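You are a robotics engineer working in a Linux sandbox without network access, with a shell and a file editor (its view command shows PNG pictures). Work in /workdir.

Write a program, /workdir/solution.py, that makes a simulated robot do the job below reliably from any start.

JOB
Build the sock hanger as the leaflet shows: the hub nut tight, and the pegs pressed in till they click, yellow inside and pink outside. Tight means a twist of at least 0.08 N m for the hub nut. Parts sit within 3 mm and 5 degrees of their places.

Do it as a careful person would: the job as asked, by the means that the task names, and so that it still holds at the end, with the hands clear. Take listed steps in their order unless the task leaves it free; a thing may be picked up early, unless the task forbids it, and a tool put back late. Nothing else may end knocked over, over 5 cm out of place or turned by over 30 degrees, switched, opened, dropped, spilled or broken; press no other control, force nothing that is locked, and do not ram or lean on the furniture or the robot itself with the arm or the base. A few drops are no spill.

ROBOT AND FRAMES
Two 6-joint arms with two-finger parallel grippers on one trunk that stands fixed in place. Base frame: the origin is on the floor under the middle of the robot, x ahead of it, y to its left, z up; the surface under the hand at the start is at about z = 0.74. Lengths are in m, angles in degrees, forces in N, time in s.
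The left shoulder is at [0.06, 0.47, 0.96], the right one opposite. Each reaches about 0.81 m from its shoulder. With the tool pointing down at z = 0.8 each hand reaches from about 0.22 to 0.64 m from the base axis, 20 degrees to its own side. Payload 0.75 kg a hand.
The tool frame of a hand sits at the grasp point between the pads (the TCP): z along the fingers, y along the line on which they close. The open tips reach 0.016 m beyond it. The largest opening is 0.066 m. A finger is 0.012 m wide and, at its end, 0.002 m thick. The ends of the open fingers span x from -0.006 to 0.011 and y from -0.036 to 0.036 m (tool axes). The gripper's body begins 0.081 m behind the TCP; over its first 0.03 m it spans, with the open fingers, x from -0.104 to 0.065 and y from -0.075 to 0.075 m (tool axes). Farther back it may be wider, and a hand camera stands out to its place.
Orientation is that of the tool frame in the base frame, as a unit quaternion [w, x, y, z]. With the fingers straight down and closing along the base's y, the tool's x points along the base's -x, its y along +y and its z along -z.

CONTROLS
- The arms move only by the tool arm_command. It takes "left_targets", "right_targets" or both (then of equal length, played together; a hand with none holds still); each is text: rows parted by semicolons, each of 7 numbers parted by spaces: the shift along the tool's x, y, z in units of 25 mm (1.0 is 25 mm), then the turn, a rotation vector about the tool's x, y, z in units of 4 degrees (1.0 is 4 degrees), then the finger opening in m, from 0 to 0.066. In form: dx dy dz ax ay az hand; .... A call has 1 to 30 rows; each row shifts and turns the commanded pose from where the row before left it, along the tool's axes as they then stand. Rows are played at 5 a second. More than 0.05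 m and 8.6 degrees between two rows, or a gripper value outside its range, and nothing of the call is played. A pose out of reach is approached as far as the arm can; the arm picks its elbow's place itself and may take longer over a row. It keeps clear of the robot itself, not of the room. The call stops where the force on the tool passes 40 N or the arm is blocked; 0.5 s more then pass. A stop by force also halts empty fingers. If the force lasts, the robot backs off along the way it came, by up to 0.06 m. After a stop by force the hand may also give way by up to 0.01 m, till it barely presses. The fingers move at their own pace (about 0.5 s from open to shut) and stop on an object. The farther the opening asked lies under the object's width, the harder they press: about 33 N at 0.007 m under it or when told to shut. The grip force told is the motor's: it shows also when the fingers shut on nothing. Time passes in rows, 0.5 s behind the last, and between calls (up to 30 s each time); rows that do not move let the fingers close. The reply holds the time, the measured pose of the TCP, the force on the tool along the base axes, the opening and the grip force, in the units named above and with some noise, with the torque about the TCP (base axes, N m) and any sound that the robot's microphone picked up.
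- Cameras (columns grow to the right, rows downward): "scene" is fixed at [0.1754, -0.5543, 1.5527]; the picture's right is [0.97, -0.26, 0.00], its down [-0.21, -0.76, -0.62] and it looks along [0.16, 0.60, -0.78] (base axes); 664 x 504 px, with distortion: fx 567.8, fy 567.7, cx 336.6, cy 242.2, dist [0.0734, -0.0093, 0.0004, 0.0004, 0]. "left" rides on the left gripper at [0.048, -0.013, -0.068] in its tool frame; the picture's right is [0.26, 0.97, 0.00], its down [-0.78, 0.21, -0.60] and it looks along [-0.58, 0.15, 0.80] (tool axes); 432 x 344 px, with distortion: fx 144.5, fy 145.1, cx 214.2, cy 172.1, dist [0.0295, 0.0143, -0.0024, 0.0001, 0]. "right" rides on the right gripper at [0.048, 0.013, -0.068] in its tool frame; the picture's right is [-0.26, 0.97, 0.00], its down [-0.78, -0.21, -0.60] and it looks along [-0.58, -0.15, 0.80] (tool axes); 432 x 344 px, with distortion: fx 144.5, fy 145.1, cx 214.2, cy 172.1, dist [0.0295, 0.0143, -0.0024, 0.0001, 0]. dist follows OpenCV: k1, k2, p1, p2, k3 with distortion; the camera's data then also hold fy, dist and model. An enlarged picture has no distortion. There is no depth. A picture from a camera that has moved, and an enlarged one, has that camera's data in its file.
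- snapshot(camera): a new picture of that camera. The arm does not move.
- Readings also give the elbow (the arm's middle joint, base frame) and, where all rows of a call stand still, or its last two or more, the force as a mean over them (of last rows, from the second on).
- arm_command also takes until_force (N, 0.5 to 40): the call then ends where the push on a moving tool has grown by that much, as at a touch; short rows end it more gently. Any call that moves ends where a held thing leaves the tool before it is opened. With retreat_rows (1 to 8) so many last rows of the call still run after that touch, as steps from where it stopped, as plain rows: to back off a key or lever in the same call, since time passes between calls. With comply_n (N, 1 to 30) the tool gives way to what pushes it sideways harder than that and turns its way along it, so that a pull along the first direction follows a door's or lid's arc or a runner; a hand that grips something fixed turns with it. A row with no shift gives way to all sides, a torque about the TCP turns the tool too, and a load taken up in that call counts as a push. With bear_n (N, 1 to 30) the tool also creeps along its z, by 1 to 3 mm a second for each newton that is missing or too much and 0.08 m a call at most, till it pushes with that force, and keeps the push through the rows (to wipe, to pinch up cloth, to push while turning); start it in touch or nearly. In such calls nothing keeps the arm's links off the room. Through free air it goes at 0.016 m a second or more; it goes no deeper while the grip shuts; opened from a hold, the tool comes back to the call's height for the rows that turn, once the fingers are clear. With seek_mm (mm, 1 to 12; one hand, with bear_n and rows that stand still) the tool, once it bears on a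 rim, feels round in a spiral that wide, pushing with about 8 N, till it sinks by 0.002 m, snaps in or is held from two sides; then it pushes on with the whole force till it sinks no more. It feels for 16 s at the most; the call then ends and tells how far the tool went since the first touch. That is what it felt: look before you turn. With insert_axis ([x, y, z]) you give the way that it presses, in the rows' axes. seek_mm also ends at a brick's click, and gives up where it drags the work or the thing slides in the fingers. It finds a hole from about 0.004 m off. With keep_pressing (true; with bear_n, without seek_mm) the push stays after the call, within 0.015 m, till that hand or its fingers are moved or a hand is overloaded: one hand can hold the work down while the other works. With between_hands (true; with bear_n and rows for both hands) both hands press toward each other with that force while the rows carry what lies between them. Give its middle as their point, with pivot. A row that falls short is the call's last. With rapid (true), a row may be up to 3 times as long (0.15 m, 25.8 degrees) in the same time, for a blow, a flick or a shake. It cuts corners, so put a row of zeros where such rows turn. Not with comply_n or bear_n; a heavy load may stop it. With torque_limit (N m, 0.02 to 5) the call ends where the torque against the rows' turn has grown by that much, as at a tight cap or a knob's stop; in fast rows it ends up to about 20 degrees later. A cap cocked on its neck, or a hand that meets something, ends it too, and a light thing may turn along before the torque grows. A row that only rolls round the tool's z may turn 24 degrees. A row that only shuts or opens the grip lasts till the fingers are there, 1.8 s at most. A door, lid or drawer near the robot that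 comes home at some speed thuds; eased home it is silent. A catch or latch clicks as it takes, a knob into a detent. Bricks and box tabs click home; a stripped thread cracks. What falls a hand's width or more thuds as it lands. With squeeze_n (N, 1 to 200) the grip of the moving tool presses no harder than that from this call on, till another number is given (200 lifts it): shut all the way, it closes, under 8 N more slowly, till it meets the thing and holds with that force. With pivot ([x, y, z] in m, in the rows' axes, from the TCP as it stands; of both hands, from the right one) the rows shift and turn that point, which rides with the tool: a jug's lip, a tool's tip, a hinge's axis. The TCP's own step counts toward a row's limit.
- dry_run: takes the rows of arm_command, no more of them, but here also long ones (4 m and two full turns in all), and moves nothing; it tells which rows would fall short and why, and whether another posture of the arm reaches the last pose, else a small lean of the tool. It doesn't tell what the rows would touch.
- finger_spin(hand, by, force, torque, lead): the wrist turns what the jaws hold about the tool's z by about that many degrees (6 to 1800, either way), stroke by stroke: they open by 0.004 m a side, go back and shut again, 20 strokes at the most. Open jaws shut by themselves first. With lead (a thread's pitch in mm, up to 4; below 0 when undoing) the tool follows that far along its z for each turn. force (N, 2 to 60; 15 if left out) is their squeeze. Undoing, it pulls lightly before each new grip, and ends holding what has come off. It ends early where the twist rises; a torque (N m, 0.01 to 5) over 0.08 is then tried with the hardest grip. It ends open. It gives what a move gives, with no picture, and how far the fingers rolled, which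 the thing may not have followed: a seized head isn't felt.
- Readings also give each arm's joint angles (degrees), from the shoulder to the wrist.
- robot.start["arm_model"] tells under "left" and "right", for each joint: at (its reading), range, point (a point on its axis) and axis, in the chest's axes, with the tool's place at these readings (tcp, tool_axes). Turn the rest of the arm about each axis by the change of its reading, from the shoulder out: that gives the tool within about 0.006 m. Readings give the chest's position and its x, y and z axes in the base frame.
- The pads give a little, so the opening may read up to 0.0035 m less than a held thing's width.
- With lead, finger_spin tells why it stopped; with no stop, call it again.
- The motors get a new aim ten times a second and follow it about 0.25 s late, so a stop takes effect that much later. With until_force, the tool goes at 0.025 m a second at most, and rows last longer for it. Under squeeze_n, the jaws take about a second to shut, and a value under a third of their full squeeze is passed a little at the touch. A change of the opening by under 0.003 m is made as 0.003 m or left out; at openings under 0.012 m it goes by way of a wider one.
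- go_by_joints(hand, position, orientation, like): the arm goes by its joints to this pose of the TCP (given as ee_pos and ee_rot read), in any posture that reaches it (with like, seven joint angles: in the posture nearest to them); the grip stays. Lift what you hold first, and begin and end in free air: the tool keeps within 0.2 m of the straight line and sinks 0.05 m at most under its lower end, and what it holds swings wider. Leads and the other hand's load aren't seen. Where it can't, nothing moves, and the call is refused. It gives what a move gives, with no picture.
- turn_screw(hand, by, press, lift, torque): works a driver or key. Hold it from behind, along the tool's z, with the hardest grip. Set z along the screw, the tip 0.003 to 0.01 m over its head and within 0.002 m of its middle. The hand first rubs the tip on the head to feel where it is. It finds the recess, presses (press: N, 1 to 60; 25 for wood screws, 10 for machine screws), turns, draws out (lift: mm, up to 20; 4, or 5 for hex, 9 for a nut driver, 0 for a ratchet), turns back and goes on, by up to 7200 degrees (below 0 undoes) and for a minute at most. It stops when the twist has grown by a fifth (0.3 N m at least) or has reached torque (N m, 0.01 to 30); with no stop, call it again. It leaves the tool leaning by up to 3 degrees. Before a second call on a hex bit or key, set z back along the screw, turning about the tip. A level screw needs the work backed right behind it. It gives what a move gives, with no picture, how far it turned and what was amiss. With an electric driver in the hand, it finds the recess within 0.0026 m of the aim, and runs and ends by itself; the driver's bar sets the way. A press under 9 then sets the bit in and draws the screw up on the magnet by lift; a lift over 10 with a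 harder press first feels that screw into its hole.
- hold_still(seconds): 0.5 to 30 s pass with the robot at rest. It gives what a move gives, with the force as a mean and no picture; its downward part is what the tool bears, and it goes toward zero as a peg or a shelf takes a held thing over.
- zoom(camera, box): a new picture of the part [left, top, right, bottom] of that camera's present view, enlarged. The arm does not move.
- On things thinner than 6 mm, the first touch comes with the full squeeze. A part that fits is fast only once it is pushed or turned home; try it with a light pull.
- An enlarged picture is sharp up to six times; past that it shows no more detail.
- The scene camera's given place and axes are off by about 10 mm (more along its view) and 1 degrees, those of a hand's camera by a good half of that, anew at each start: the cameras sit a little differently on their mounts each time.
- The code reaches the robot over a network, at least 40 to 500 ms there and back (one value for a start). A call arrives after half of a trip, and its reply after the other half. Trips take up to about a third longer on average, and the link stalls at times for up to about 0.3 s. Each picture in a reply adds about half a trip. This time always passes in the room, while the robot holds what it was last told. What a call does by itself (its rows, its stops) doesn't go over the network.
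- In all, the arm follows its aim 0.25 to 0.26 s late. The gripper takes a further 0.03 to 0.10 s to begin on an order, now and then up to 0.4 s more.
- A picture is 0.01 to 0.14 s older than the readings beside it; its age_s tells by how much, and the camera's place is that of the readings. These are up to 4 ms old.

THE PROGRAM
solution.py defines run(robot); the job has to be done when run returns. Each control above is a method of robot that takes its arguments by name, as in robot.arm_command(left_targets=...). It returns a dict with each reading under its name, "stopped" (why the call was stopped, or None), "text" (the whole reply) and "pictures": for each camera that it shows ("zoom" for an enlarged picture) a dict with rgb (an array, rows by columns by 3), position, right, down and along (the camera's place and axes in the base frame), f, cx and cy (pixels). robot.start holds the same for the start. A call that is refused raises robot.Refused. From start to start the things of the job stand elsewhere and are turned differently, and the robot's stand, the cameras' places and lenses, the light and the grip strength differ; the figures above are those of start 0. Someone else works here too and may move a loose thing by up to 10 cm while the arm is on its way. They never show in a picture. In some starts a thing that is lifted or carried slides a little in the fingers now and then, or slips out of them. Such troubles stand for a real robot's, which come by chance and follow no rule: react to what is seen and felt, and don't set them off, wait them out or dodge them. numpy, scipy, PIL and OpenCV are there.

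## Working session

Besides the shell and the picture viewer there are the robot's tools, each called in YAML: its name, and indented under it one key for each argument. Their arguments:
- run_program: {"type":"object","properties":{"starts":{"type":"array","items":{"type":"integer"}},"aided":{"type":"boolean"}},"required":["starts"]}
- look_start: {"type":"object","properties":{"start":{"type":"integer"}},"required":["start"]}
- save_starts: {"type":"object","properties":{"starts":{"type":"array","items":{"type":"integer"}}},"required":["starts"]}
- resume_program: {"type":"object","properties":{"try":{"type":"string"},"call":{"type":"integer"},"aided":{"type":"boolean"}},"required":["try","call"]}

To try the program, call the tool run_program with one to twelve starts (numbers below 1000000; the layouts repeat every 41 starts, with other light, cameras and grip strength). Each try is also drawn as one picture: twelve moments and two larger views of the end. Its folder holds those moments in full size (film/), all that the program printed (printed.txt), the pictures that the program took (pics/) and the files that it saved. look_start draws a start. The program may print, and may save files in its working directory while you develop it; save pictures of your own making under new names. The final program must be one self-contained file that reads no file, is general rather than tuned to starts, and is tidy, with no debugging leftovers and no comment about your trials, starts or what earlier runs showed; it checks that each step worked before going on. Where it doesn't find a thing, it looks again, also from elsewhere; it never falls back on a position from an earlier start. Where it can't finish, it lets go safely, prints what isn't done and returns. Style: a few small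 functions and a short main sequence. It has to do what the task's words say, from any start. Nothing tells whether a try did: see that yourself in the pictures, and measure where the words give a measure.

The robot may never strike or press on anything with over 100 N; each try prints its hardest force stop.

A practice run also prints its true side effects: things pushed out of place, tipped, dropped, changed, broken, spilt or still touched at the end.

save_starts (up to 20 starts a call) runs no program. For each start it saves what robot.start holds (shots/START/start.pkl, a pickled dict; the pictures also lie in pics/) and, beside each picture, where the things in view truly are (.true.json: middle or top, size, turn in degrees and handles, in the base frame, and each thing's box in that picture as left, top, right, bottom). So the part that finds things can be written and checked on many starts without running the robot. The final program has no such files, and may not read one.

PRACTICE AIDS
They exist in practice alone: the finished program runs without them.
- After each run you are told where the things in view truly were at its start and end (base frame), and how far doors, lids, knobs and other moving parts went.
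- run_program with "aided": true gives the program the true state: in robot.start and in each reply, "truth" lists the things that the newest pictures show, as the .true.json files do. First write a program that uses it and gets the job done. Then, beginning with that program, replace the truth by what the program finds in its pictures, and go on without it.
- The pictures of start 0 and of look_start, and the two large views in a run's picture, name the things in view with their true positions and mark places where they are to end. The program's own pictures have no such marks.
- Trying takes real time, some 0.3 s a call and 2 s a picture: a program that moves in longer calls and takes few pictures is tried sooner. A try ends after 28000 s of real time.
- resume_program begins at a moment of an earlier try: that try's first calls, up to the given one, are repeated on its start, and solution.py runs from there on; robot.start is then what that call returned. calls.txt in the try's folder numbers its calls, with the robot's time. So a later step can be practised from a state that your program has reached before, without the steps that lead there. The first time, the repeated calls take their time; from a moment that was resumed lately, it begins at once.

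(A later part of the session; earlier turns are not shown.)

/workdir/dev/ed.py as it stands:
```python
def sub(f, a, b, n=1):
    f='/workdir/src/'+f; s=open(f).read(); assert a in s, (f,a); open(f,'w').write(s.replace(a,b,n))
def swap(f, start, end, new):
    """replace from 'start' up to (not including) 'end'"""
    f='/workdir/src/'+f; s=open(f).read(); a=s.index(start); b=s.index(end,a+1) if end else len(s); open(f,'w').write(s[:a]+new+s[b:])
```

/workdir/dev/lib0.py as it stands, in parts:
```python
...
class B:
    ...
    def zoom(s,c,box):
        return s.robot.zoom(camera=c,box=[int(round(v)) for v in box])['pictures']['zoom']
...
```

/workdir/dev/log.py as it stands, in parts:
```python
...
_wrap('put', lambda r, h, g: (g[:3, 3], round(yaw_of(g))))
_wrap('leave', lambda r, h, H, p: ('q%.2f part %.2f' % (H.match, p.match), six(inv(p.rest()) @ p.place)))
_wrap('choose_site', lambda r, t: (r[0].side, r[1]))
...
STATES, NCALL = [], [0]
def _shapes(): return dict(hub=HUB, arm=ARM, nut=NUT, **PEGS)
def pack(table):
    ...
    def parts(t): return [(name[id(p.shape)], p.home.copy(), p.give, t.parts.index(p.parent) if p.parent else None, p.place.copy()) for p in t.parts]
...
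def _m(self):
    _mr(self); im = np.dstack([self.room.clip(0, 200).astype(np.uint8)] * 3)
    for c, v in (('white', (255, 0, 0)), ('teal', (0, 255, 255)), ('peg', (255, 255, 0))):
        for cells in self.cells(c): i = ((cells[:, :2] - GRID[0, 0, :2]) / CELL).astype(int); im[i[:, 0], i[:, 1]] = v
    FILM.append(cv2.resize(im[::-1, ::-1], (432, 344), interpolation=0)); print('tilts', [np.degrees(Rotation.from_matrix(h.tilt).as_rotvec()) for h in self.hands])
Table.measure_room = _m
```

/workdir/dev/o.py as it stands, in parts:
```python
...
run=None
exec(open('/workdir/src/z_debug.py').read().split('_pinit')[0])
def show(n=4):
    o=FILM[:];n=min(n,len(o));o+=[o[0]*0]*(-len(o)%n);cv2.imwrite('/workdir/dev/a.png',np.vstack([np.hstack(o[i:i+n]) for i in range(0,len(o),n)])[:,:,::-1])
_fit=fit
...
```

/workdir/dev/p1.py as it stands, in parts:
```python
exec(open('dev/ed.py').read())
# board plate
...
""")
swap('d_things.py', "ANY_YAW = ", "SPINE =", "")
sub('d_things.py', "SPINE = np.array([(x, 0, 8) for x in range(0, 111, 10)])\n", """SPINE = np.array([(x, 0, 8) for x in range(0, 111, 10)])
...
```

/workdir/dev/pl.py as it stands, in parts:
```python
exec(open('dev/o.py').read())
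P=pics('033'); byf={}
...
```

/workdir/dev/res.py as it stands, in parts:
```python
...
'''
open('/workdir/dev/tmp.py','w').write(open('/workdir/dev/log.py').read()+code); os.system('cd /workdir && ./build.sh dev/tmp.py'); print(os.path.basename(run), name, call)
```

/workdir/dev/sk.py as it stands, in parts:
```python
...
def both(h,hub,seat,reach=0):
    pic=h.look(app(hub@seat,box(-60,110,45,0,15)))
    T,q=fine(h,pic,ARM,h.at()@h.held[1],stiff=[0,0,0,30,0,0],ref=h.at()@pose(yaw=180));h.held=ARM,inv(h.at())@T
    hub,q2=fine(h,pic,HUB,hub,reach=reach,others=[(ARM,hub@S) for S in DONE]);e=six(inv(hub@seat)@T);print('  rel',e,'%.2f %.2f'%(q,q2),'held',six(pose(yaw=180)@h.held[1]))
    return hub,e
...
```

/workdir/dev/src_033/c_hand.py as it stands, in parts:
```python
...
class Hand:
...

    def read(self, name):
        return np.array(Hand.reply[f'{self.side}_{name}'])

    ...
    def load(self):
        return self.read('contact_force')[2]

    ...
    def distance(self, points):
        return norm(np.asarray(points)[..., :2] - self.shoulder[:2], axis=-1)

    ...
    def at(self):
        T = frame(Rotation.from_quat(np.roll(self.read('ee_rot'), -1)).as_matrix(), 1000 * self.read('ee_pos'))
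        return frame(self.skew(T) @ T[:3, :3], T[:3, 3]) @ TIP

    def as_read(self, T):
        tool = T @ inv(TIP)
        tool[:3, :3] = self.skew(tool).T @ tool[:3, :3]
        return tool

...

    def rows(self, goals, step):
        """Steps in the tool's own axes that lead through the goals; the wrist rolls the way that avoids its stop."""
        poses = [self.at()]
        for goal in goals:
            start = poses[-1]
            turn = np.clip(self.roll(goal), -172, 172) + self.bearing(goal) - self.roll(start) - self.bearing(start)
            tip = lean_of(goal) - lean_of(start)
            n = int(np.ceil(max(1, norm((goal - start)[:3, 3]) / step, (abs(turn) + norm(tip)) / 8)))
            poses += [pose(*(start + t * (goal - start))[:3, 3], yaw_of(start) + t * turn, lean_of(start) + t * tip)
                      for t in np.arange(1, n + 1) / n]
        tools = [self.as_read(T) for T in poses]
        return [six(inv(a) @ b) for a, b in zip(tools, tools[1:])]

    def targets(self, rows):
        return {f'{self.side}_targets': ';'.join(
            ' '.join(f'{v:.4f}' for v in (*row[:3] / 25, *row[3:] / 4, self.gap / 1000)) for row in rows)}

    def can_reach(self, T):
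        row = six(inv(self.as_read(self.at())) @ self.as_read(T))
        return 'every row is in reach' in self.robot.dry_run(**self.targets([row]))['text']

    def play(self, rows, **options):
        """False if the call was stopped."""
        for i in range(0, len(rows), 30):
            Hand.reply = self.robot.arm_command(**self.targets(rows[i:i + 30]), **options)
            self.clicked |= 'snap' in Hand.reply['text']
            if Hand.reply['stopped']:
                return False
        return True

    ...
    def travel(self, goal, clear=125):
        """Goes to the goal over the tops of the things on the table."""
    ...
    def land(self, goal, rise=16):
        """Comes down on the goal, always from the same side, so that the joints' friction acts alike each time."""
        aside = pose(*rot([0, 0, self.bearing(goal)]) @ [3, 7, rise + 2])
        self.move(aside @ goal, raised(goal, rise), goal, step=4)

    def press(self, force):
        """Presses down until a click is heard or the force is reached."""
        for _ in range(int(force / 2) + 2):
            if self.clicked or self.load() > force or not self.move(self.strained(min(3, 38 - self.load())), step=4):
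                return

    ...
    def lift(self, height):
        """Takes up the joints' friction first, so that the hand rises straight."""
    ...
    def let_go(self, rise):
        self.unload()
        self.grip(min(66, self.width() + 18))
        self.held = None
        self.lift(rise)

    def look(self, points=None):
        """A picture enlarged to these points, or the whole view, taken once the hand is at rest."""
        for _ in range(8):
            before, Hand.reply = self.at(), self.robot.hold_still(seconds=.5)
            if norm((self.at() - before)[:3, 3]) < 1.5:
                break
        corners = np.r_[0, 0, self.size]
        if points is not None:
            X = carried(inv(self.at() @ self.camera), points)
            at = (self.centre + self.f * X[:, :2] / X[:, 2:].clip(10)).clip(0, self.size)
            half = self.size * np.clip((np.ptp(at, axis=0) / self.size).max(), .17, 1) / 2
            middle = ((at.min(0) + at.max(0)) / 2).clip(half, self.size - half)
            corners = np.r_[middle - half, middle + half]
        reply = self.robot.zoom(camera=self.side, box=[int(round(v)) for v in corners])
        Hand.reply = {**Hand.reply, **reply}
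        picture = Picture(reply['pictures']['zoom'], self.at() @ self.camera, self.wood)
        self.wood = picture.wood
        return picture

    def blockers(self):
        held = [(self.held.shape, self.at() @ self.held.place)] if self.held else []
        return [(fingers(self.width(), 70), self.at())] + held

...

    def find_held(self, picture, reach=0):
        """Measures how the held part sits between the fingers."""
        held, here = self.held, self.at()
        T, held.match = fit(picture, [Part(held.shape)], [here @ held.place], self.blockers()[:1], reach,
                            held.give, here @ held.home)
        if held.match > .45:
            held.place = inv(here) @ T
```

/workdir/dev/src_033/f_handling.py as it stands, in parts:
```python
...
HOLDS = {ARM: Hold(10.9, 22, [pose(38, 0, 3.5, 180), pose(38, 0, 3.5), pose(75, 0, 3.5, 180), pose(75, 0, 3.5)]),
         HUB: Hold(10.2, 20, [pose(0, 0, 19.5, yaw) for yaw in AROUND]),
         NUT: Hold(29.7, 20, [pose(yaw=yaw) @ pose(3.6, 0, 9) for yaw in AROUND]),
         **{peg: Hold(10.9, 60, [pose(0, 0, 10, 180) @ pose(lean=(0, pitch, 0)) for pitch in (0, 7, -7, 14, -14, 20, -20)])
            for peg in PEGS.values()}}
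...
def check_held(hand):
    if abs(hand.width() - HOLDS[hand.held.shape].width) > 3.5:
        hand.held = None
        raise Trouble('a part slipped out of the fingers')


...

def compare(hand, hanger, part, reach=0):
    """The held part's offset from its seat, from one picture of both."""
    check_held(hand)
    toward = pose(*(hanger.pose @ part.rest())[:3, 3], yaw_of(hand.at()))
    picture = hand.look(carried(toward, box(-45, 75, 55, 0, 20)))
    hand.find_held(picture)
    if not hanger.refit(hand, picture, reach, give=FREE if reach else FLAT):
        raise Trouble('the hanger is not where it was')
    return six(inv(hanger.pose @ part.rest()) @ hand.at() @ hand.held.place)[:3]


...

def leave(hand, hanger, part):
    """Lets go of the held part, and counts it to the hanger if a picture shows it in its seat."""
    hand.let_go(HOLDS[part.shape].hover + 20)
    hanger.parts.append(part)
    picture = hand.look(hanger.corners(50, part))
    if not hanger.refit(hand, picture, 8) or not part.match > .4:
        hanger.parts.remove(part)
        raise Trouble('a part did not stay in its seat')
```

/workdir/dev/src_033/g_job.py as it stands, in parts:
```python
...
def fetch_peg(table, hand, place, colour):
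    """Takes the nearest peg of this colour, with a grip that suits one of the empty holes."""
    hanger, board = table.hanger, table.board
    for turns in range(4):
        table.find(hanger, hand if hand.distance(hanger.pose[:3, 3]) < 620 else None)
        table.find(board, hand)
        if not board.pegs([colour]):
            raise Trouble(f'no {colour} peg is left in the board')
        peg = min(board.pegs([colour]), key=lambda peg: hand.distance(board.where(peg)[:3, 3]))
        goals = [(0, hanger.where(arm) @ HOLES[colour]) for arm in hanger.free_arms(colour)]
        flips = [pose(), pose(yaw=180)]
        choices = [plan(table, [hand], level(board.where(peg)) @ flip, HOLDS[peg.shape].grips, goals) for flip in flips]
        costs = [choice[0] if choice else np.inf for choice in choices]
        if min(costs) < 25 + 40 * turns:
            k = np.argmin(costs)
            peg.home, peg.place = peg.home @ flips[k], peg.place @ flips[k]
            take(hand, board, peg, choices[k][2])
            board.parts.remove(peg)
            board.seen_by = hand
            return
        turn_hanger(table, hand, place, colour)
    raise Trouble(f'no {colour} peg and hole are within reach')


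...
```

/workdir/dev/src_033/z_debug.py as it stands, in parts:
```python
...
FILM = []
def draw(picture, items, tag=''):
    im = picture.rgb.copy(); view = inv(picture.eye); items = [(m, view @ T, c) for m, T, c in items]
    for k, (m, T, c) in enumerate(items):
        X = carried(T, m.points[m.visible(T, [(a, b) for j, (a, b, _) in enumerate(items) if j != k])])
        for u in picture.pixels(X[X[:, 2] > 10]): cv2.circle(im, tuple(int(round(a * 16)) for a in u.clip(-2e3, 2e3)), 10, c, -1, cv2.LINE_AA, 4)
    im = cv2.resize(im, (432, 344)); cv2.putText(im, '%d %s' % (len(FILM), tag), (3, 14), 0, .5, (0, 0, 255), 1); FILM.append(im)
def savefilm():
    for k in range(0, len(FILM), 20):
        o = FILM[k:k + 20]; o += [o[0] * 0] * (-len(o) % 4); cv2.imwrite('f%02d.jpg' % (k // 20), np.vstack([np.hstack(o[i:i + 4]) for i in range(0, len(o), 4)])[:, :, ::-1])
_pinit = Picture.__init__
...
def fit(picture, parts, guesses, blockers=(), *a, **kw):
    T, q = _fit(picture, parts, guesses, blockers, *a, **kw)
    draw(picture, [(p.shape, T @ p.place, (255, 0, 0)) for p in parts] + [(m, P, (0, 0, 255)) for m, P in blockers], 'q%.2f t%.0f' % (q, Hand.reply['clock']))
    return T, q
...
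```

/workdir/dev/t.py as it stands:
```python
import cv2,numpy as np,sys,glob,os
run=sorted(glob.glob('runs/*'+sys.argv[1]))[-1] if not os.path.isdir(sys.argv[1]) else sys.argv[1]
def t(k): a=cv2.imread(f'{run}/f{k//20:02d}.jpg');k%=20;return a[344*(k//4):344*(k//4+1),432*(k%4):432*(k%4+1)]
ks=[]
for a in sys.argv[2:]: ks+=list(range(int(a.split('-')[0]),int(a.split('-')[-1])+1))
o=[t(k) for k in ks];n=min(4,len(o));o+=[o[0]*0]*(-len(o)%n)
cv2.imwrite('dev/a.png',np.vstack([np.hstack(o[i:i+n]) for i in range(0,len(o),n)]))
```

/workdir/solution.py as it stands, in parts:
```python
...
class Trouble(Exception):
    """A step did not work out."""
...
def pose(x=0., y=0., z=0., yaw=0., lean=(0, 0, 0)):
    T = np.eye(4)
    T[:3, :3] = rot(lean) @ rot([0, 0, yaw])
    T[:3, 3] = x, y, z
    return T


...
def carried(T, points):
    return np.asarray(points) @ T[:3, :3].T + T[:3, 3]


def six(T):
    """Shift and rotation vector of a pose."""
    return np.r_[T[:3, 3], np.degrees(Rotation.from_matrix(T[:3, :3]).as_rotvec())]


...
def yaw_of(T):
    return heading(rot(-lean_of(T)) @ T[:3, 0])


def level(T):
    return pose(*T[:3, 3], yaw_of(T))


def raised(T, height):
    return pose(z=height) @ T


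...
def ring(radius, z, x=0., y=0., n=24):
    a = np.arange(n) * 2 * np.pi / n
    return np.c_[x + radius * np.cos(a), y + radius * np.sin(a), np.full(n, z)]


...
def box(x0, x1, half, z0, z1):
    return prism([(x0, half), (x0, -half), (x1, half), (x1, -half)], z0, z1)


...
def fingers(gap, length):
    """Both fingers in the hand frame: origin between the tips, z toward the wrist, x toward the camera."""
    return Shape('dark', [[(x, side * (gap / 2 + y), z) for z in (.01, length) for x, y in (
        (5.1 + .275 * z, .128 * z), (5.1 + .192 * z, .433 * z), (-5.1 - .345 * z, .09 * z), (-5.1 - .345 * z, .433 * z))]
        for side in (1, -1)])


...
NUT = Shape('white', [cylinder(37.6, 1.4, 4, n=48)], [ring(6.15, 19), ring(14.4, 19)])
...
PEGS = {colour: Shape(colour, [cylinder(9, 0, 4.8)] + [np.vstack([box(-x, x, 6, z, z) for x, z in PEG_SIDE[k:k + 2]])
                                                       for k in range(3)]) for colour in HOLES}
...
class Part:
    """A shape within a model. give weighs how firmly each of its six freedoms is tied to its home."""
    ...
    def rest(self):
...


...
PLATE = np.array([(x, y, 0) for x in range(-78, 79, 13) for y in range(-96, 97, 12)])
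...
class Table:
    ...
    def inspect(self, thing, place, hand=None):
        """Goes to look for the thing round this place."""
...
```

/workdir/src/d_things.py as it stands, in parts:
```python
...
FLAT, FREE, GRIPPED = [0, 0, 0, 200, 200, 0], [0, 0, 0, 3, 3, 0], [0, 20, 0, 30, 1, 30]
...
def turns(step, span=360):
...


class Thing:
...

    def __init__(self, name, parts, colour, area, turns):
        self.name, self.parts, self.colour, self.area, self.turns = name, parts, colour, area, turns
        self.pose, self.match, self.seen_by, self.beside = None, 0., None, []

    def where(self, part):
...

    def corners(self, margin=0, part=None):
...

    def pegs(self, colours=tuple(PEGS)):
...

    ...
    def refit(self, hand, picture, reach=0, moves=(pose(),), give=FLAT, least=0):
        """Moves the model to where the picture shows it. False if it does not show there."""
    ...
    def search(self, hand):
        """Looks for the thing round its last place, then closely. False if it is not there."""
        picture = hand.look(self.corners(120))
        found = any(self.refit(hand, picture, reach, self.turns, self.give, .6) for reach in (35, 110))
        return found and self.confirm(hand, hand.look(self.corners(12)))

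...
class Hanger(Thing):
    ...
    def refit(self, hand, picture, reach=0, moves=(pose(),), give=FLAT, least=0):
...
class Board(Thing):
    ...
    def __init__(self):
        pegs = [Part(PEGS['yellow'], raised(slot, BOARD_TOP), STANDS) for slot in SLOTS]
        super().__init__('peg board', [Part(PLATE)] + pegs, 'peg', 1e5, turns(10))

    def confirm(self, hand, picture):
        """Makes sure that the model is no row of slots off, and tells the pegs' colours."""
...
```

```bash
cd /workdir && cat > dev/p2.py <<'EOF'
exec(open('dev/ed.py').read())
sub('d_things.py', """area, turns):
        self.name, self.parts, self.colour, self.area, self.turns = name, parts, colour, area, turns
""", """area, turns):
        self.name, self.parts, self.colour, self.area = name, parts, colour, area
        self.searches = [(35, turns), (110, turns)]
""")
sub('d_things.py', "any(self.refit(hand, picture, reach, self.turns, self.give, .6) for reach in (35, 110))", "any(self.refit(hand, picture, reach, moves, self.give, .6) for reach, moves in self.searches)")
sub('d_things.py', "'peg', 1e5, turns(10))\n", "'peg', 1e5, turns(10))\n        self.searches.insert(0, (25, turns(360)))\n")
# hand
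sub('c_hand.py', """    def read(self, name):""", """    def call(self, name, **arguments):
        try:
            return getattr(self.robot, name)(**arguments)
        except self.robot.Refused as refusal:
            raise Trouble(f'the robot refused a call ({refusal})')

    def read(self, name):""")
sub('c_hand.py', "def rows(self, goals, step):", "def rows(self, goals, step, swing=8):")
sub('c_hand.py', "(abs(turn) + norm(tip)) / 8)))", "(abs(turn) + norm(tip)) / swing)))")
sub('c_hand.py', """        row = six(inv(self.as_read(self.at())) @ self.as_read(T))
        return 'every row is in reach' in self.robot.dry_run(**self.targets([row]))['text']""",
"""        return 'every row is in reach' in self.call('dry_run', **self.targets(self.rows([T], 999, 90)))['text']""")
sub('c_hand.py', "self.robot.arm_command(**self.targets", "self.call('arm_command', **self.targets")
sub('c_hand.py', "self.robot.hold_still(seconds=.5)", "self.call('hold_still', seconds=.5)")
sub('c_hand.py', "self.robot.zoom(camera=self.side,", "self.call('zoom', camera=self.side,")
swap('c_hand.py', "    def find_held(", None, '''    def find_held(self, picture):
        """Measures how the held part sits between the fingers."""
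        held, here = self.held, self.at()
        for reach in (0, 8):
            T, held.match = fit(picture, [Part(held.shape)], [here @ held.place], self.blockers()[:1], reach,
                                held.give, here @ held.home, 100)
            if held.match > .8:
                break
        if held.match > .45:
            held.place = inv(here) @ T


''')
swap('f_handling.py', "def compare(", "def leave(", '''def compare(hand, hanger, part):
    """The held part's offset from its seat, from one picture of both."""
    check_held(hand)
    toward = pose(*(hanger.pose @ part.rest())[:3, 3], yaw_of(hand.at()))
    picture = hand.look(carried(toward, box(-45, 75, 55, 0, 20)))
    hand.find_held(picture)
    if not hanger.refit(hand, picture):
        raise Trouble('the hanger is not where it was')
    return six(inv(hanger.pose @ part.rest()) @ hand.at() @ hand.held.place)[:3]


def insert(hand, hanger, part, contact):
    """Lowers the held part till it has entered its seat, which it first meets at the height of contact."""
    def goal(height):
        return raised(level(hanger.pose @ part.rest()), contact + height) @ inv(hand.held.place)

    for nudge in [(0, 0, 0)] * 2 + list(ring(1, 0, n=4)):
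        hand.travel(goal(45))
        check_held(hand)
        if not hanger.refit(hand, hand.look(hanger.corners(30)), 25, give=FREE):
            raise Trouble('the hanger is not where it was')
        compare(hand, hanger, part)
        hand.land(goal(12))
        compare(hand, hanger, part)
        hand.land(pose(*nudge) @ goal(-4), rise=22)
        offset = compare(hand, hanger, part)
        if offset[2] > contact - 2.5 and norm(offset[:2]) < 2:
            hand.press(hand.load() + 4)
            offset = compare(hand, hanger, part)
        if offset[2] < contact - 2 and norm(offset[:2]) < 2.5:
            return offset[2]
        hand.lift(14)
    raise Trouble('a part does not go into its seat')


''')
swap('f_handling.py', "def leave(", None, '''def leave(table, hand, part):
    """Lets go of the held part, and counts it to the hanger unless the pictures show its seat empty."""
    hanger = table.hanger
    hand.let_go(HOLDS[part.shape].hover + 20)
    hanger.parts.append(part)
    if hanger.refit(hand, hand.look(hanger.corners(50, part)), 8) and part.match > .4:
        return
    if not table.inspect(hanger, hanger.pose, hand) or part.match < .3:
        hanger.parts.remove(part)
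        raise Trouble('a part did not stay in its seat')


''')
sub('g_job.py', "leave(hand, hanger, part)", "leave(table, hand, part)", 9)
sub('g_job.py', """        if not board.pegs([colour]):
            raise Trouble(f'no {colour} peg is left in the board')
        peg = min(board.pegs([colour]), key=lambda peg: hand.distance(board.where(peg)[:3, 3]))""",
"""        pegs = [peg for peg in board.pegs([colour]) if not peg.match < .35]
        if not pegs:
            raise Trouble(f'no {colour} peg is left in the board')
        peg = min(pegs, key=lambda peg: hand.distance(board.where(peg)[:3, 3]))""")
sub('g_job.py', """> 25):
            return
""", """> 25):
            nut.give, nut.place = None, nut.home
            return
""")
sub('z_debug.py', "1); FILM.append(im)", "1); FILM.append(cv2.imencode('.jpg', im, [1, 92])[1])")
sub('z_debug.py', "o = FILM[k:k + 20];", "o = [cv2.imdecode(a, 1) for a in FILM[k:k + 20]];")
s=open('dev/log.py').read()
s=s.replace("FILM.append(cv2.resize(im[::-1, ::-1], (432, 344), interpolation=0))","FILM.append(cv2.imencode('.jpg', cv2.resize(im[::-1, ::-1], (432, 344), interpolation=0))[1])")
s=s.replace("nut=NUT, **PEGS","nut=NUT, plate=PLATE, **PEGS").replace("lambda r, h, H, p: ('q%.2f part %.2f' % (H.match, p.match)","lambda r, t, h, p: ('q%.2f part %.2f' % (t.hanger.match, p.match)")
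open('dev/log.py','w').write(s)
s=open('dev/o.py').read().replace("o=FILM[:];","o=[cv2.imdecode(a,1) for a in FILM];");open('dev/o.py','w').write(s)
EOF
python dev/p2.py && ./build.sh dev/log.py && python -c "
import time;t=time.time();exec(open('solution.py').read());print(time.time()-t)"; grep -n "rows\|Refused" solution.py | head -30; head -c 1500 runs/033_start16/printed.txt; grep -c . runs/033_start16/calls.txt; grep -i "dry" runs/033_start16/calls.txt | head -3
```

```text
0.750255823135376
121:        rows = []
124:            rows += [[*(a + t * (b - a)), *(b - a) / norm(b - a), *n1, *n2, k] for t in (np.arange(n) + .5) / n]
125:        rows = np.array(rows)
127:            inside = (rows[:, :3] @ planes[:, :3].T + planes[:, 3]).max(1) < .05
128:            rows = rows[~inside | (rows[:, 12] == k) | (rows[:, 12] < 0)]
129:        self.points, self.tangents, self.n1, self.n2 = np.split(rows[:, :12], 4, 1)
130:        self.crease = ((self.n1 * self.n2).sum(1) < .8) | (rows[:, 12] < 0)
353:        except self.robot.Refused as refusal:
420:    def rows(self, goals, step, swing=8):
433:    def targets(self, rows):
435:            ' '.join(f'{v:.4f}' for v in (*row[:3] / 25, *row[3:] / 4, self.gap / 1000)) for row in rows)}
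438:        return 'every row is in reach' in self.call('dry_run', **self.targets(self.rows([T], 999, 90)))['text']
440:    def play(self, rows, **options):
442:        for i in range(0, len(rows), 30):
443:            Hand.reply = self.call('arm_command', **self.targets(rows[i:i + 30]), **options)
450:        return self.play(self.rows(goals, step))
686:        rows = [pose(x, y) for x in (0, -50, 50) for y in (0, -46, 46)]
687:        if not self.refit(hand, picture, 0, rows, FREE, .6):
1330:def _pl(self, rows, **kw):
1331:    ok = _play(self, rows, **kw)
1346:        if k in ('start', 'Refused'): return v
no hole for the yellow peg is within reach; trying again
no hole for the yellow peg is within reach; trying again
a part does not go into its seat; trying again
the peg board is not to be seen; trying again
the hanger is not where it was; trying again
the hanger is not where it was; trying again
cpu 154 frames 347 pictures 287

Traceback (most recent call last):
  File "solution.py", line 1353, in run
    try: _run(robot)
         ~~~~^^^^^^^
  File "solution.py", line 1290, in run
    while hanger.free_arms(colour): persist(set_peg, table, hand, place, colour)
                                    ~~~~~~~^^^^^^^^^^^^^^^^^^^^^^^^^^^^^^^^^^^^^
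  File "solution.py", line 973, in persist
    return step(table, *arguments)
  File "solution.py", line 1245, in g
    return f(table, *a)
  File "solution.py", line 1161, in set_peg
    fetch_peg(table, hand, place, colour)
    ~~~~~~~~~^^^^^^^^^^^^^^^^^^^^^^^^^^^^
  File "solution.py", line 1139, in fetch_peg
    table.find(board, hand)
    ~~~~~~~~~~^^^^^^^^^^^^^
  File "solution.py", line 797, in find
    if thing.pose is not None and self.inspect(thing, thing.pose, hand):
                                  ~~~~~~~~~~~~^^^^^^^^^^^^^^^^^^^^^^^^^
  File "solution.py", line 1266, in _i
    r = _ins(self, thing, place, hand)
77 122.7 s dry_run
78 123.1 s dry_run
119 194.2 s dry_run
```

run_program:
  starts: [1,0,13,26,30,34]
  aided: true

```text
start 1: the program ran to its end; ended at 2747 s after 1826 calls; force stops 0; side effects: none; picture: runs/034_start1/film.png
truly, at the start (base frame, m): hanger hub middle [0.404, -0.094, 0.755], turned -64.0 degrees; hanger arm middle [0.255, 0.285, 0.748], turned -135.0 degrees; hanger arm middle [0.476, 0.35, 0.748], turned -103.0 degrees; hanger arm middle [0.361, 0.224, 0.748], turned -63.0 degrees; hanger arm middle [0.487, 0.232, 0.748], turned 175.0 degrees; hanger arm middle [0.612, 0.291, 0.748], turned -126.0 degrees; hanger arm middle [0.425, 0.045, 0.748], turned 154.0 degrees; yellow hanger peg middle [0.39, -0.333, 0.783], turned 9.0 degrees; pink hanger peg middle [0.404, -0.424, 0.783], turned 9.0 degrees; yellow hanger peg middle [0.291, -0.349, 0.783], turned 9.0 degrees; pink hanger peg middle [0.305, -0.44, 0.783], turned 9.0 degrees; yellow hanger peg middle [0.298, -0.394, 0.783], turned 9.0 degrees; pink hanger peg middle [0.333, -0.296, 0.783], turned 9.0 degrees; yellow hanger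 peg middle [0.347, -0.387, 0.783], turned 9.0 degrees; pink hanger peg middle [0.354, -0.432, 0.783], turned 9.0 degrees; yellow hanger peg middle [0.284, -0.303, 0.783], turned 9.0 degrees
truly, at the end (base frame, m): hanger hub middle [0.32, -0.135, 0.755], turned 140.0 degrees; hanger arm middle [0.273, -0.127, 0.748], turned -160.0 degrees; hanger arm middle [0.287, -0.045, 0.748], turned 141.0 degrees; hanger arm middle [0.429, -0.07, 0.748], turned 21.0 degrees; hanger arm middle [0.365, -0.016, 0.748], turned 81.0 degrees; hanger arm middle [0.415, -0.152, 0.748], turned -39.0 degrees; hanger arm middle [0.337, -0.181, 0.748], turned -99.0 degrees; yellow hanger peg middle [0.338, -0.181, 0.783], turned -98.0 degrees; pink hanger peg middle [0.374, 0.038, 0.783], turned 79.0 degrees; yellow hanger peg middle [0.287, -0.045, 0.783], turned 140.0 degrees; pink hanger peg middle [0.48, -0.05, 0.783], turned 21.0 degrees; yellow hanger peg middle [0.365, -0.016, 0.783], turned 81.0 degrees; pink hanger peg middle [0.244, -0.01, 0.783], turned 141.0 degrees; yellow hanger peg middle [0.273, -0.127, 0.783], turned -164.0 degrees; pink hanger peg middle [0.458, -0.186, 0.783], turned -38.0 degrees; yellow hanger peg middle [0.429, -0.07, 0.783], turned 21.0 degrees
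the hanger is not where it was; trying again
the arms do not stay in line; trying again
cpu 414 frames 456 pictures 346

start 0: the program ran to its end; ended at 986 s after 651 calls; force stops 0; side effects: none; picture: runs/034_start0/film.png
truly, at the start (base frame, m): hanger hub middle [0.399, -0.007, 0.755], turned -135.0 degrees; hanger arm middle [0.194, 0.218, 0.748], turned -106.0 degrees; hanger arm middle [0.273, 0.178, 0.748], turned -109.0 degrees; hanger arm middle [0.382, 0.314, 0.748], turned 51.0 degrees; hanger arm middle [0.5, 0.187, 0.748], turned 89.0 degrees; hanger arm middle [0.502, 0.341, 0.748], turned 91.0 degrees; hanger arm middle [0.386, 0.158, 0.748], turned -2.0 degrees; yellow hanger peg middle [0.373, -0.193, 0.783], turned 34.0 degrees; pink hanger peg middle [0.425, -0.269, 0.783], turned 34.0 degrees; yellow hanger peg middle [0.29, -0.249, 0.783], turned 34.0 degrees; pink hanger peg middle [0.342, -0.325, 0.783], turned 34.0 degrees; yellow hanger peg middle [0.316, -0.287, 0.783], turned 34.0 degrees; pink hanger peg middle [0.306, -0.183, 0.783], turned 34.0 degrees; yellow hanger peg middle [0.357, -0.259, 0.783], turned 34.0 degrees; pink hanger peg middle [0.383, -0.297, 0.783], turned 34.0 degrees; yellow hanger peg middle [0.264, -0.211, 0.783], turned 34.0 degrees
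truly, at the end (base frame, m): hanger hub middle [0.413, 0.181, 0.767], turned 175.0 degrees; hanger arm middle [0.194, 0.218, 0.748], turned -106.0 degrees; hanger arm middle [0.421, 0.304, 0.748], turned -155.0 degrees; hanger arm middle [0.381, 0.315, 0.748], turned 49.0 degrees; hanger arm middle [0.499, 0.217, 0.751], turned -8.0 degrees; hanger arm middle [0.502, 0.341, 0.748], turned 91.0 degrees; hanger arm middle [0.385, 0.152, 0.748], turned -2.0 degrees; yellow hanger peg middle [0.373, -0.193, 0.783], turned 34.0 degrees; pink hanger peg middle [0.425, -0.269, 0.783], turned 34.0 degrees; yellow hanger peg middle [0.29, -0.249, 0.783], turned 34.0 degrees; pink hanger peg middle [0.342, -0.325, 0.783], turned 34.0 degrees; yellow hanger peg middle [0.316, -0.287, 0.783], turned 34.0 degrees; pink hanger peg middle [0.306, -0.183, 0.783], turned 34.0 degrees; yellow hanger peg middle [0.357, -0.259, 0.783], turned 34.0 degrees; pink hanger peg middle [0.383, -0.297, 0.783], turned 34.0 degrees; yellow hanger peg middle [0.264, -0.211, 0.783], turned 34.0 degrees
the hanger is not where it was; trying again
a part slipped out of the fingers; trying again
a part slipped out of the fingers; trying again
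the arm is not where it was; trying again
the arm is not where it was; trying again
the arm is not where it was; trying again
the arm is not where it was; trying again
Not finished: the arm is not where it was.
cpu 57 frames 166 pictures 189

start 13: the program ran to its end; ended at 3147 s after 1818 calls; force stops 0; side effects: none; picture: runs/034_start13/film.png
truly, at the start (base frame, m): hanger hub middle [0.603, 0.143, 0.755], turned 177.0 degrees; hanger arm middle [0.476, 0.135, 0.748], turned -13.0 degrees; hanger arm middle [0.371, 0.377, 0.748], turned -82.0 degrees; hanger arm middle [0.579, 0.362, 0.748], turned -139.0 degrees; hanger arm middle [0.33, 0.146, 0.748], turned -85.0 degrees; hanger arm middle [0.479, 0.445, 0.748], turned 76.0 degrees; hanger arm middle [0.416, 0.244, 0.748], turned -7.0 degrees; yellow hanger peg middle [0.526, -0.168, 0.783], turned 31.0 degrees; pink hanger peg middle [0.572, -0.247, 0.783], turned 31.0 degrees; yellow hanger peg middle [0.439, -0.219, 0.783], turned 31.0 degrees; pink hanger peg middle [0.486, -0.298, 0.783], turned 31.0 degrees; yellow hanger peg middle [0.463, -0.258, 0.783], turned 31.0 degrees; pink hanger peg middle [0.459, -0.154, 0.783], turned 31.0 degrees; yellow hanger peg middle [0.506, -0.233, 0.783], turned 31.0 degrees; pink hanger peg middle [0.529, -0.272, 0.783], turned 31.0 degrees; yellow hanger peg middle [0.416, -0.179, 0.783], turned 31.0 degrees
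truly, at the end (base frame, m): hanger hub middle [0.424, -0.021, 0.755], turned -145.0 degrees; hanger arm middle [0.33, -0.032, 0.748], turned -142.0 degrees; hanger arm middle [0.476, -0.007, 0.748], turned -14.0 degrees; hanger arm middle [0.459, 0.074, 0.748], turned 45.0 degrees; hanger arm middle [0.388, 0.101, 0.748], turned 97.0 degrees; hanger arm middle [0.407, -0.064, 0.748], turned -83.0 degrees; hanger arm middle [0.322, 0.054, 0.748], turned 155.0 degrees; yellow hanger peg middle [0.329, -0.032, 0.783], turned -144.0 degrees; pink hanger peg middle [0.579, -0.245, 0.783], turned 29.0 degrees; yellow hanger peg middle [0.388, 0.101, 0.783], turned 97.0 degrees; pink hanger peg middle [0.414, -0.118, 0.783], turned -82.0 degrees; yellow hanger peg middle [0.322, 0.054, 0.783], turned 156.0 degrees; pink hanger peg middle [0.286, -0.066, 0.783], turned -142.0 degrees; yellow hanger peg middle [0.459, 0.074, 0.783], turned 46.0 degrees; pink hanger peg middle [0.536, -0.269, 0.783], turned 29.0 degrees; yellow hanger peg middle [0.476, -0.007, 0.783], turned -14.0 degrees
the hub is not where it was; trying again
the hub is not where it was; trying again
the hanger is not where it was; trying again
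the hanger is not where it was; trying again
the hanger is not where it was; trying again
the hub is not where it was; trying again
the hub is not where it was; trying again
the hub is not where it was; trying again
the hub is not where it was; trying again
the hub is not where it was; trying again
Not finished: the hub is not where it was.
cpu 310 frames 438 pictures 377

start 26: the program ran to its end; ended at 791 s after 606 calls; force stops 0; side effects: none; picture: runs/034_start26/film.png
truly, at the start (base frame, m): hanger hub middle [0.577, 0.15, 0.755], turned 18.0 degrees; hanger arm middle [0.32, 0.532, 0.748], turned -102.0 degrees; hanger arm middle [0.586, 0.498, 0.748], turned 170.0 degrees; hanger arm middle [0.354, 0.209, 0.748], turned -63.0 degrees; hanger arm middle [0.465, 0.252, 0.748], turned -98.0 degrees; hanger arm middle [0.346, 0.358, 0.748], turned 158.0 degrees; hanger arm middle [0.544, 0.395, 0.748], turned -143.0 degrees; yellow hanger peg middle [0.435, 0.023, 0.783], turned -4.0 degrees; pink hanger peg middle [0.429, -0.069, 0.783], turned -4.0 degrees; yellow hanger peg middle [0.335, 0.029, 0.783], turned -4.0 degrees; pink hanger peg middle [0.329, -0.062, 0.783], turned -4.0 degrees; yellow hanger peg middle [0.332, -0.016, 0.783], turned -4.0 degrees; pink hanger peg middle [0.388, 0.072, 0.783], turned -4.0 degrees; yellow hanger peg middle [0.382, -0.02, 0.783], turned -4.0 degrees; pink hanger peg middle [0.379, -0.066, 0.783], turned -4.0 degrees; yellow hanger peg middle [0.338, 0.075, 0.783], turned -4.0 degrees
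truly, at the end (base frame, m): hanger hub middle [0.456, 0.503, 0.755], turned -32.0 degrees; hanger arm middle [0.429, 0.38, 0.748], turned -92.0 degrees; hanger arm middle [0.504, 0.504, 0.748], turned 30.0 degrees; hanger arm middle [0.358, 0.424, 0.748], turned -153.0 degrees; hanger arm middle [0.361, 0.507, 0.748], turned 147.0 degrees; hanger arm middle [0.434, 0.546, 0.748], turned 89.0 degrees; hanger arm middle [0.502, 0.42, 0.748], turned -32.0 degrees; yellow hanger peg middle [0.435, 0.023, 0.783], turned -4.0 degrees; pink hanger peg middle [0.429, -0.069, 0.783], turned -4.0 degrees; yellow hanger peg middle [0.335, 0.029, 0.783], turned -4.0 degrees; pink hanger peg middle [0.329, -0.062, 0.783], turned -4.0 degrees; yellow hanger peg middle [0.332, -0.016, 0.783], turned -4.0 degrees; pink hanger peg middle [0.388, 0.072, 0.783], turned -4.0 degrees; yellow hanger peg middle [0.382, -0.02, 0.783], turned -4.0 degrees; pink hanger peg middle [0.379, -0.066, 0.783], turned -4.0 degrees; yellow hanger peg middle [0.338, 0.075, 0.783], turned -4.0 degrees
the arm is not where it was; trying again
the fingers missed the nut; trying again
the fingers missed the nut; trying again
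the fingers missed the nut; trying again
the fingers missed the nut; trying again
the nut is out of reach; trying again
Not finished: the nut is out of reach.
cpu 48 frames 145 pictures 144

start 30: the program ran to its end; ended at 1175 s after 806 calls; force stops 0; side effects: none; picture: runs/034_start30/film.png
truly, at the start (base frame, m): hanger hub middle [0.359, 0.007, 0.755], turned -10.0 degrees; hanger arm middle [0.343, 0.46, 0.748], turned 82.0 degrees; hanger arm middle [0.21, 0.375, 0.748], turned -79.0 degrees; hanger arm middle [0.278, 0.399, 0.748], turned -84.0 degrees; hanger arm middle [0.473, 0.491, 0.748], turned -13.0 degrees; hanger arm middle [0.475, 0.322, 0.748], turned -109.0 degrees; hanger arm middle [0.3, 0.177, 0.748], turned 28.0 degrees; yellow hanger peg middle [0.331, -0.207, 0.783], turned 6.0 degrees; pink hanger peg middle [0.34, -0.298, 0.783], turned 6.0 degrees; yellow hanger peg middle [0.231, -0.217, 0.783], turned 6.0 degrees; pink hanger peg middle [0.241, -0.308, 0.783], turned 6.0 degrees; yellow hanger peg middle [0.236, -0.263, 0.783], turned 6.0 degrees; pink hanger peg middle [0.276, -0.166, 0.783], turned 6.0 degrees; yellow hanger peg middle [0.286, -0.257, 0.783], turned 6.0 degrees; pink hanger peg middle [0.29, -0.303, 0.783], turned 6.0 degrees; yellow hanger peg middle [0.227, -0.171, 0.783], turned 6.0 degrees
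truly, at the end (base frame, m): hanger hub middle [0.344, 0.271, 0.755], turned 119.0 degrees; hanger arm middle [0.429, 0.365, 0.748], turned 59.0 degrees; hanger arm middle [0.21, 0.375, 0.748], turned -79.0 degrees; hanger arm middle [0.426, 0.222, 0.748], turned -61.0 degrees; hanger arm middle [0.346, 0.366, 0.748], turned 118.0 degrees; hanger arm middle [0.469, 0.294, 0.748], turned 1.0 degrees; hanger arm middle [0.343, 0.223, 0.748], turned -121.0 degrees; yellow hanger peg middle [0.331, -0.207, 0.783], turned 6.0 degrees; pink hanger peg middle [0.34, -0.298, 0.783], turned 6.0 degrees; yellow hanger peg middle [0.231, -0.217, 0.783], turned 6.0 degrees; pink hanger peg middle [0.241, -0.308, 0.783], turned 6.0 degrees; yellow hanger peg middle [0.236, -0.263, 0.783], turned 6.0 degrees; pink hanger peg middle [0.276, -0.166, 0.783], turned 6.0 degrees; yellow hanger peg middle [0.286, -0.257, 0.783], turned 6.0 degrees; pink hanger peg middle [0.29, -0.303, 0.783], turned 6.0 degrees; yellow hanger peg middle [0.227, -0.171, 0.783], turned 6.0 degrees
the arm is not where it was; trying again
no loose arm is to be seen; trying again
no loose arm is to be seen; trying again
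no loose arm is to be seen; trying again
no loose arm is to be seen; trying again
no loose arm is to be seen; trying again
Not finished: no loose arm is to be seen.
cpu 51 frames 139 pictures 223

start 34: the program ran to its end; ended at 2634 s after 1625 calls; force stops 0; side effects: none; picture: runs/034_start34/film.png
truly, at the start (base frame, m): hanger hub middle [0.435, 0.167, 0.755], turned -27.0 degrees; hanger arm middle [0.269, 0.125, 0.748], turned -33.0 degrees; hanger arm middle [0.543, 0.299, 0.748], turned -89.0 degrees; hanger arm middle [0.289, 0.472, 0.748], turned 102.0 degrees; hanger arm middle [0.359, 0.432, 0.748], turned 92.0 degrees; hanger arm middle [0.451, 0.337, 0.748], turned -144.0 degrees; hanger arm middle [0.223, 0.235, 0.748], turned -152.0 degrees; yellow hanger peg middle [0.351, -0.219, 0.783], turned -15.0 degrees; pink hanger peg middle [0.326, -0.308, 0.783], turned -15.0 degrees; yellow hanger peg middle [0.254, -0.192, 0.783], turned -15.0 degrees; pink hanger peg middle [0.23, -0.281, 0.783], turned -15.0 degrees; yellow hanger peg middle [0.242, -0.237, 0.783], turned -15.0 degrees; pink hanger peg middle [0.315, -0.161, 0.783], turned -15.0 degrees; yellow hanger peg middle [0.29, -0.25, 0.783], turned -15.0 degrees; pink hanger peg middle [0.278, -0.294, 0.783], turned -15.0 degrees; yellow hanger peg middle [0.266, -0.148, 0.783], turned -15.0 degrees
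truly, at the end (base frame, m): hanger hub middle [0.503, -0.205, 0.755], turned 56.0 degrees; hanger arm middle [0.626, -0.234, 0.748], turned 0.0 degrees; hanger arm middle [0.581, -0.305, 0.748], turned -63.0 degrees; hanger arm middle [0.46, -0.228, 0.748], turned 178.0 degrees; hanger arm middle [0.499, -0.302, 0.748], turned -121.0 degrees; hanger arm middle [0.506, -0.157, 0.748], turned 116.0 degrees; hanger arm middle [0.588, -0.162, 0.748], turned 57.0 degrees; yellow hanger peg middle [0.46, -0.228, 0.783], turned 178.0 degrees; pink hanger peg middle [0.68, -0.234, 0.783], turned 0.0 degrees; yellow hanger peg middle [0.507, -0.157, 0.783], turned 116.0 degrees; pink hanger peg middle [0.618, -0.116, 0.783], turned 58.0 degrees; yellow hanger peg middle [0.581, -0.305, 0.783], turned -63.0 degrees; pink hanger peg middle [0.471, -0.348, 0.783], turned -120.0 degrees; yellow hanger peg middle [0.589, -0.162, 0.783], turned 56.0 degrees; pink hanger peg middle [0.606, -0.354, 0.783], turned -64.0 degrees; yellow hanger peg middle [0.499, -0.302, 0.783], turned -122.0 degrees
the peg board is not where it was; trying again
the peg board is not where it was; trying again
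the hanger is not where it was; trying again
the hub is not where it was; trying again
the hub is not where it was; trying again
the hub is not where it was; trying again
the hub is not where it was; trying again
the hub is not where it was; trying again
Not finished: the hub is not where it was.
cpu 324 frames 424 pictures 328
```

```bash
cd /workdir; ls -la --time-style=full-iso runs/034_*/log.txt solution.py; cat runs/034_start0/log.txt | cut -c1-200
```

```text
-rw-r--r-- 1 agent agent  4591 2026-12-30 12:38:16.649880229 +0000 runs/034_start0/log.txt
-rw-r--r-- 1 agent agent 15163 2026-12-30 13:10:43.767932205 +0000 runs/034_start1/log.txt
-rw-r--r-- 1 agent agent 17046 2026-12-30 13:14:27.415049130 +0000 runs/034_start13/log.txt
-rw-r--r-- 1 agent agent  5245 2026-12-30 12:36:26.799230538 +0000 runs/034_start26/log.txt
-rw-r--r-- 1 agent agent  5101 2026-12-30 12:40:31.358913330 +0000 runs/034_start30/log.txt
-rw-r--r-- 1 agent agent 15260 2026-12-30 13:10:03.481830521 +0000 runs/034_start34/log.txt
-rw-r--r-- 1 agent agent 65594 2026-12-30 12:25:59.951402222 +0000 solution.py
 inspect hub f5 t53 [390.  10.] True q0.81 left [367.3  28.5 740.2] -47 
 inspect peg board f14 t90 [ 335. -145.] True q0.88 right [ 345.5 -234.8  739.9] -143 
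 inspect nut f16 t131 [235. -45.] True q0.77 right [234.6 -45.9 740.7] 0 
tilts [array([-1.8, -1. ,  0. ]), array([4.2, 2. , 0. ])]
== seat_arm call 75 t131
  take f19 t170 left hub [367.8  28.1 740.8] q0.82 gap 10.2 lean 0 [-0.5 -0.5  0.8]
  put f19 t183 [410.  230.  740.2] -94
 inspect hub f22 t191 [410. 230.] True q0.78 left [407.8 244.4 745.5] -93 
 inspect arm f24 t210 [372.7 191.5] False q0.56 
 inspect arm f26 t216 [369.2 328.3] False q0.45 
 inspect arm f28 t223 [293.3 215.7] True q0.69 left [273.5 195.4 729.1] -114 
  take f30 t246 left arm [294.4 231.1 737.3] q0.65 gap 10.9 lean 0 [ 1.2  1.2 -0.2]
  compare f34 t254 [ 2.1 -8.9 71. ] q0.56 0.78 F2 [ 3.5  8.5 -0.2]
the hanger is not where it was; trying again
  put f37 t284 [294.4 231.1 737.3] -113
== seat_arm call 173 t284
 inspect hub f40 t293 [409.1 234.8] True q0.82 left [406.1 250.5 741.7] -94 
  take f42 t329 left hub [407.9 234.2 745.8] q0.83 gap 10.2 lean 0 [-1.   1.9  0.8]
  put f42 t344 [385.  120.  741.7] -107
 inspect hub f45 t350 [385. 120.] True q0.71 left [390.9 114.1 736.9] -124 
 inspect arm f47 t369 [387.6 174.6] True q0.70 left [383.5 169.  736.8] -4 
   >> 392.0 ['stopped in row 4 (left hand): the held thing left the tool; the commanded pose is now the measured one']
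a part slipped out of the fingers; trying again
== seat_arm call 247 t394
 inspect hub f52 t400 [390.9 114.1] True q0.82 left [392.6 104.4 740.5] -125 
  take f54 t438 left hub [394.8 104.6 741.1] q0.85 gap 10.2 lean 0 [-0.8  0.2 -0.2]
  put f54 t454 [410.  230.  740.5] -94
 inspect hub f57 t460 [410. 230.] True q0.79 left [415.9 242.8 744.9] -98 
 inspect arm f59 t480 [370.9 188.8] False q0.54 
 inspect arm f61 t487 [376.5 330.2] False q0.49 
 inspect arm f63 t494 [510.2 222.4] True q0.80 left [496.9 203.9 731.5] 84 
  take f65 t517 left arm [496.6 135.4 739.5] q0.60 gap 10.9 lean 0 [1.2 0.2 0.3]
  compare f69 t525 [ 3.9  2.  63.4] q0.68 0.80 F2 [-0.6  0.2 -1.6]
  compare f71 t531 [-1.1  6.  23.5] q0.81 0.82 F2 [-0.1 -1.  -4.4]
  compare f73 t536 [-0.4  0.1  4.1] q0.85 0.90 F2 [-0.2 -1.3 -4.5]
  compare f75 t540 [-0.4 -0.1  1.6] q0.87 0.72 F6 [-0.2 -1.2 -4.4]
  leave f76 t550 q0.65 part 0.71 [-0.   0.  -0.  -0.   0.  -5.2]
== seat_arm call 352 t550
 inspect arm f81 t577 [484.9 259.9] False q0.54 
 inspect arm f83 t583 [379.3 190.6] False q0.46 
 inspect arm f85 t590 [299.4 212.9] True q0.78 left [279.7 190.  730.6] -114 
  take f87 t614 left arm [297.4 224.3 737.3] q0.65 gap 12.2 lean 0 [-2.1 -2.  -0. ]
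   >> 618.2 ['stopped in row 16 (left hand): the held thing left the tool; the commanded pose is now the measured one']
a part slipped out of the fingers; trying again
== seat_arm call 399 t619
 inspect hub f90 t629 [416.  237.2] True q0.80 left [424.3 248.  745.3] -97 [-3.3]
 inspect arm f92 t650 [390.6 193. ] False q0.46 
 inspect arm f97 t663 [508.4 266.6] True q0.64 left [500.9 361.8 740.5] 85 
the arm is not where it was; trying again
== seat_arm call 437 t676
 inspect hub f102 t686 [424.3 248. ] True q0.84 left [424.6 248.8 744.1] -97 [-3.3]
 inspect arm f104 t705 [394.  191.2] False q0.45 
 inspect arm f109 t718 [505.  271.6] True q0.60 left [505.1 364.5 734.2] 85 
the arm is not where it was; trying again
== seat_arm call 474 t731
 inspect hub f114 t741 [424.6 248.8] True q0.85 left [424.8 248.8 744.1] -97 [-3.3]
 inspect arm f116 t760 [393.9 191.8] False q0.50 
 inspect arm f121 t773 [505.4 270.2] False q0.60 
 inspect arm f123 t779 [421.2 342.2] False q0.56 
 inspect arm f125 t786 [486.4 376.2] True q0.61 left [505.5 363.8 731.7] 84 
the arm is not where it was; trying again
== seat_arm call 518 t793
 inspect hub f129 t803 [424.8 248.8] True q0.84 left [424.7 248.5 744.5] -97 [-3.3]
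 inspect arm f131 t822 [397.3 191.1] False q0.48 
 inspect arm f136 t834 [505.6 270.6] False q0.59 
 inspect arm f138 t841 [421.5 341.6] False q0.55 
 inspect arm f142 t853 [353.8 192.5] False q0.48 
 inspect arm f144 t893 [400.  177.5] False q0.44 
 inspect arm f148 t905 [433.  341.9] False q0.49 
 inspect arm f153 t918 [517.1 272.3] True q0.61 left [505.7 363.8 734.6] 85 
the arm is not where it was; trying again
== seat_arm call 613 t927
 inspect hub f157 t936 [424.7 248.5] True q0.84 left [424.6 248.7 743.7] -97 [-3.4]
 inspect arm f159 t955 [393.8 190.4] False q0.45 
 inspect arm f164 t968 [509.8 268.9] True q0.61 left [505.  363.8 735.5] 85 
Not finished: the arm is not where it was.
cpu 57 frames 166 pictures 189
```

View /workdir/runs/034_start1/film.png

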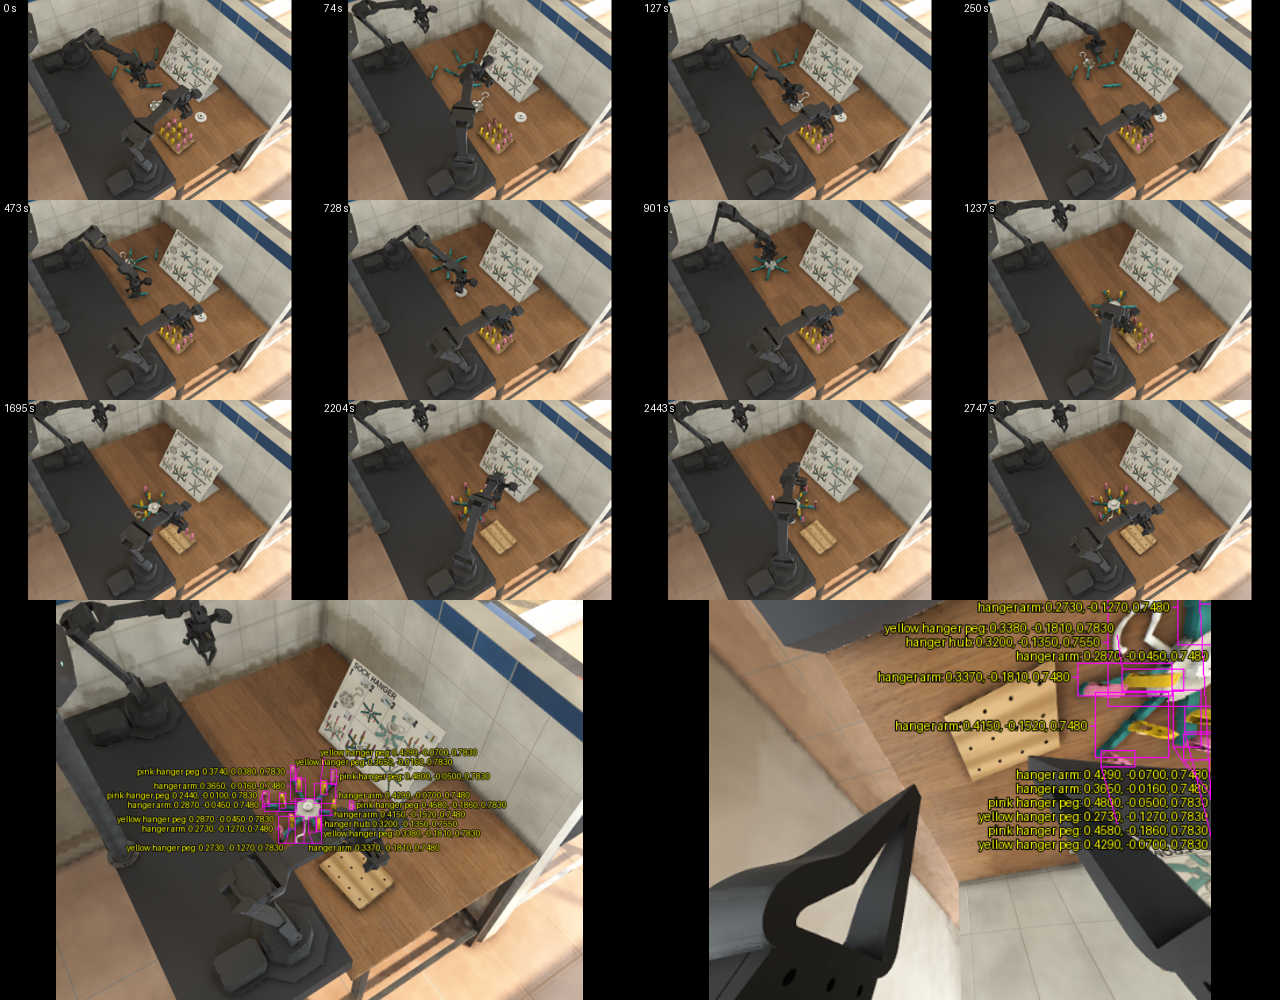

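```bash
cd /workdir && python dev/t.py runs/034_start0 0-1 21-38
```

```text
(no output)
```

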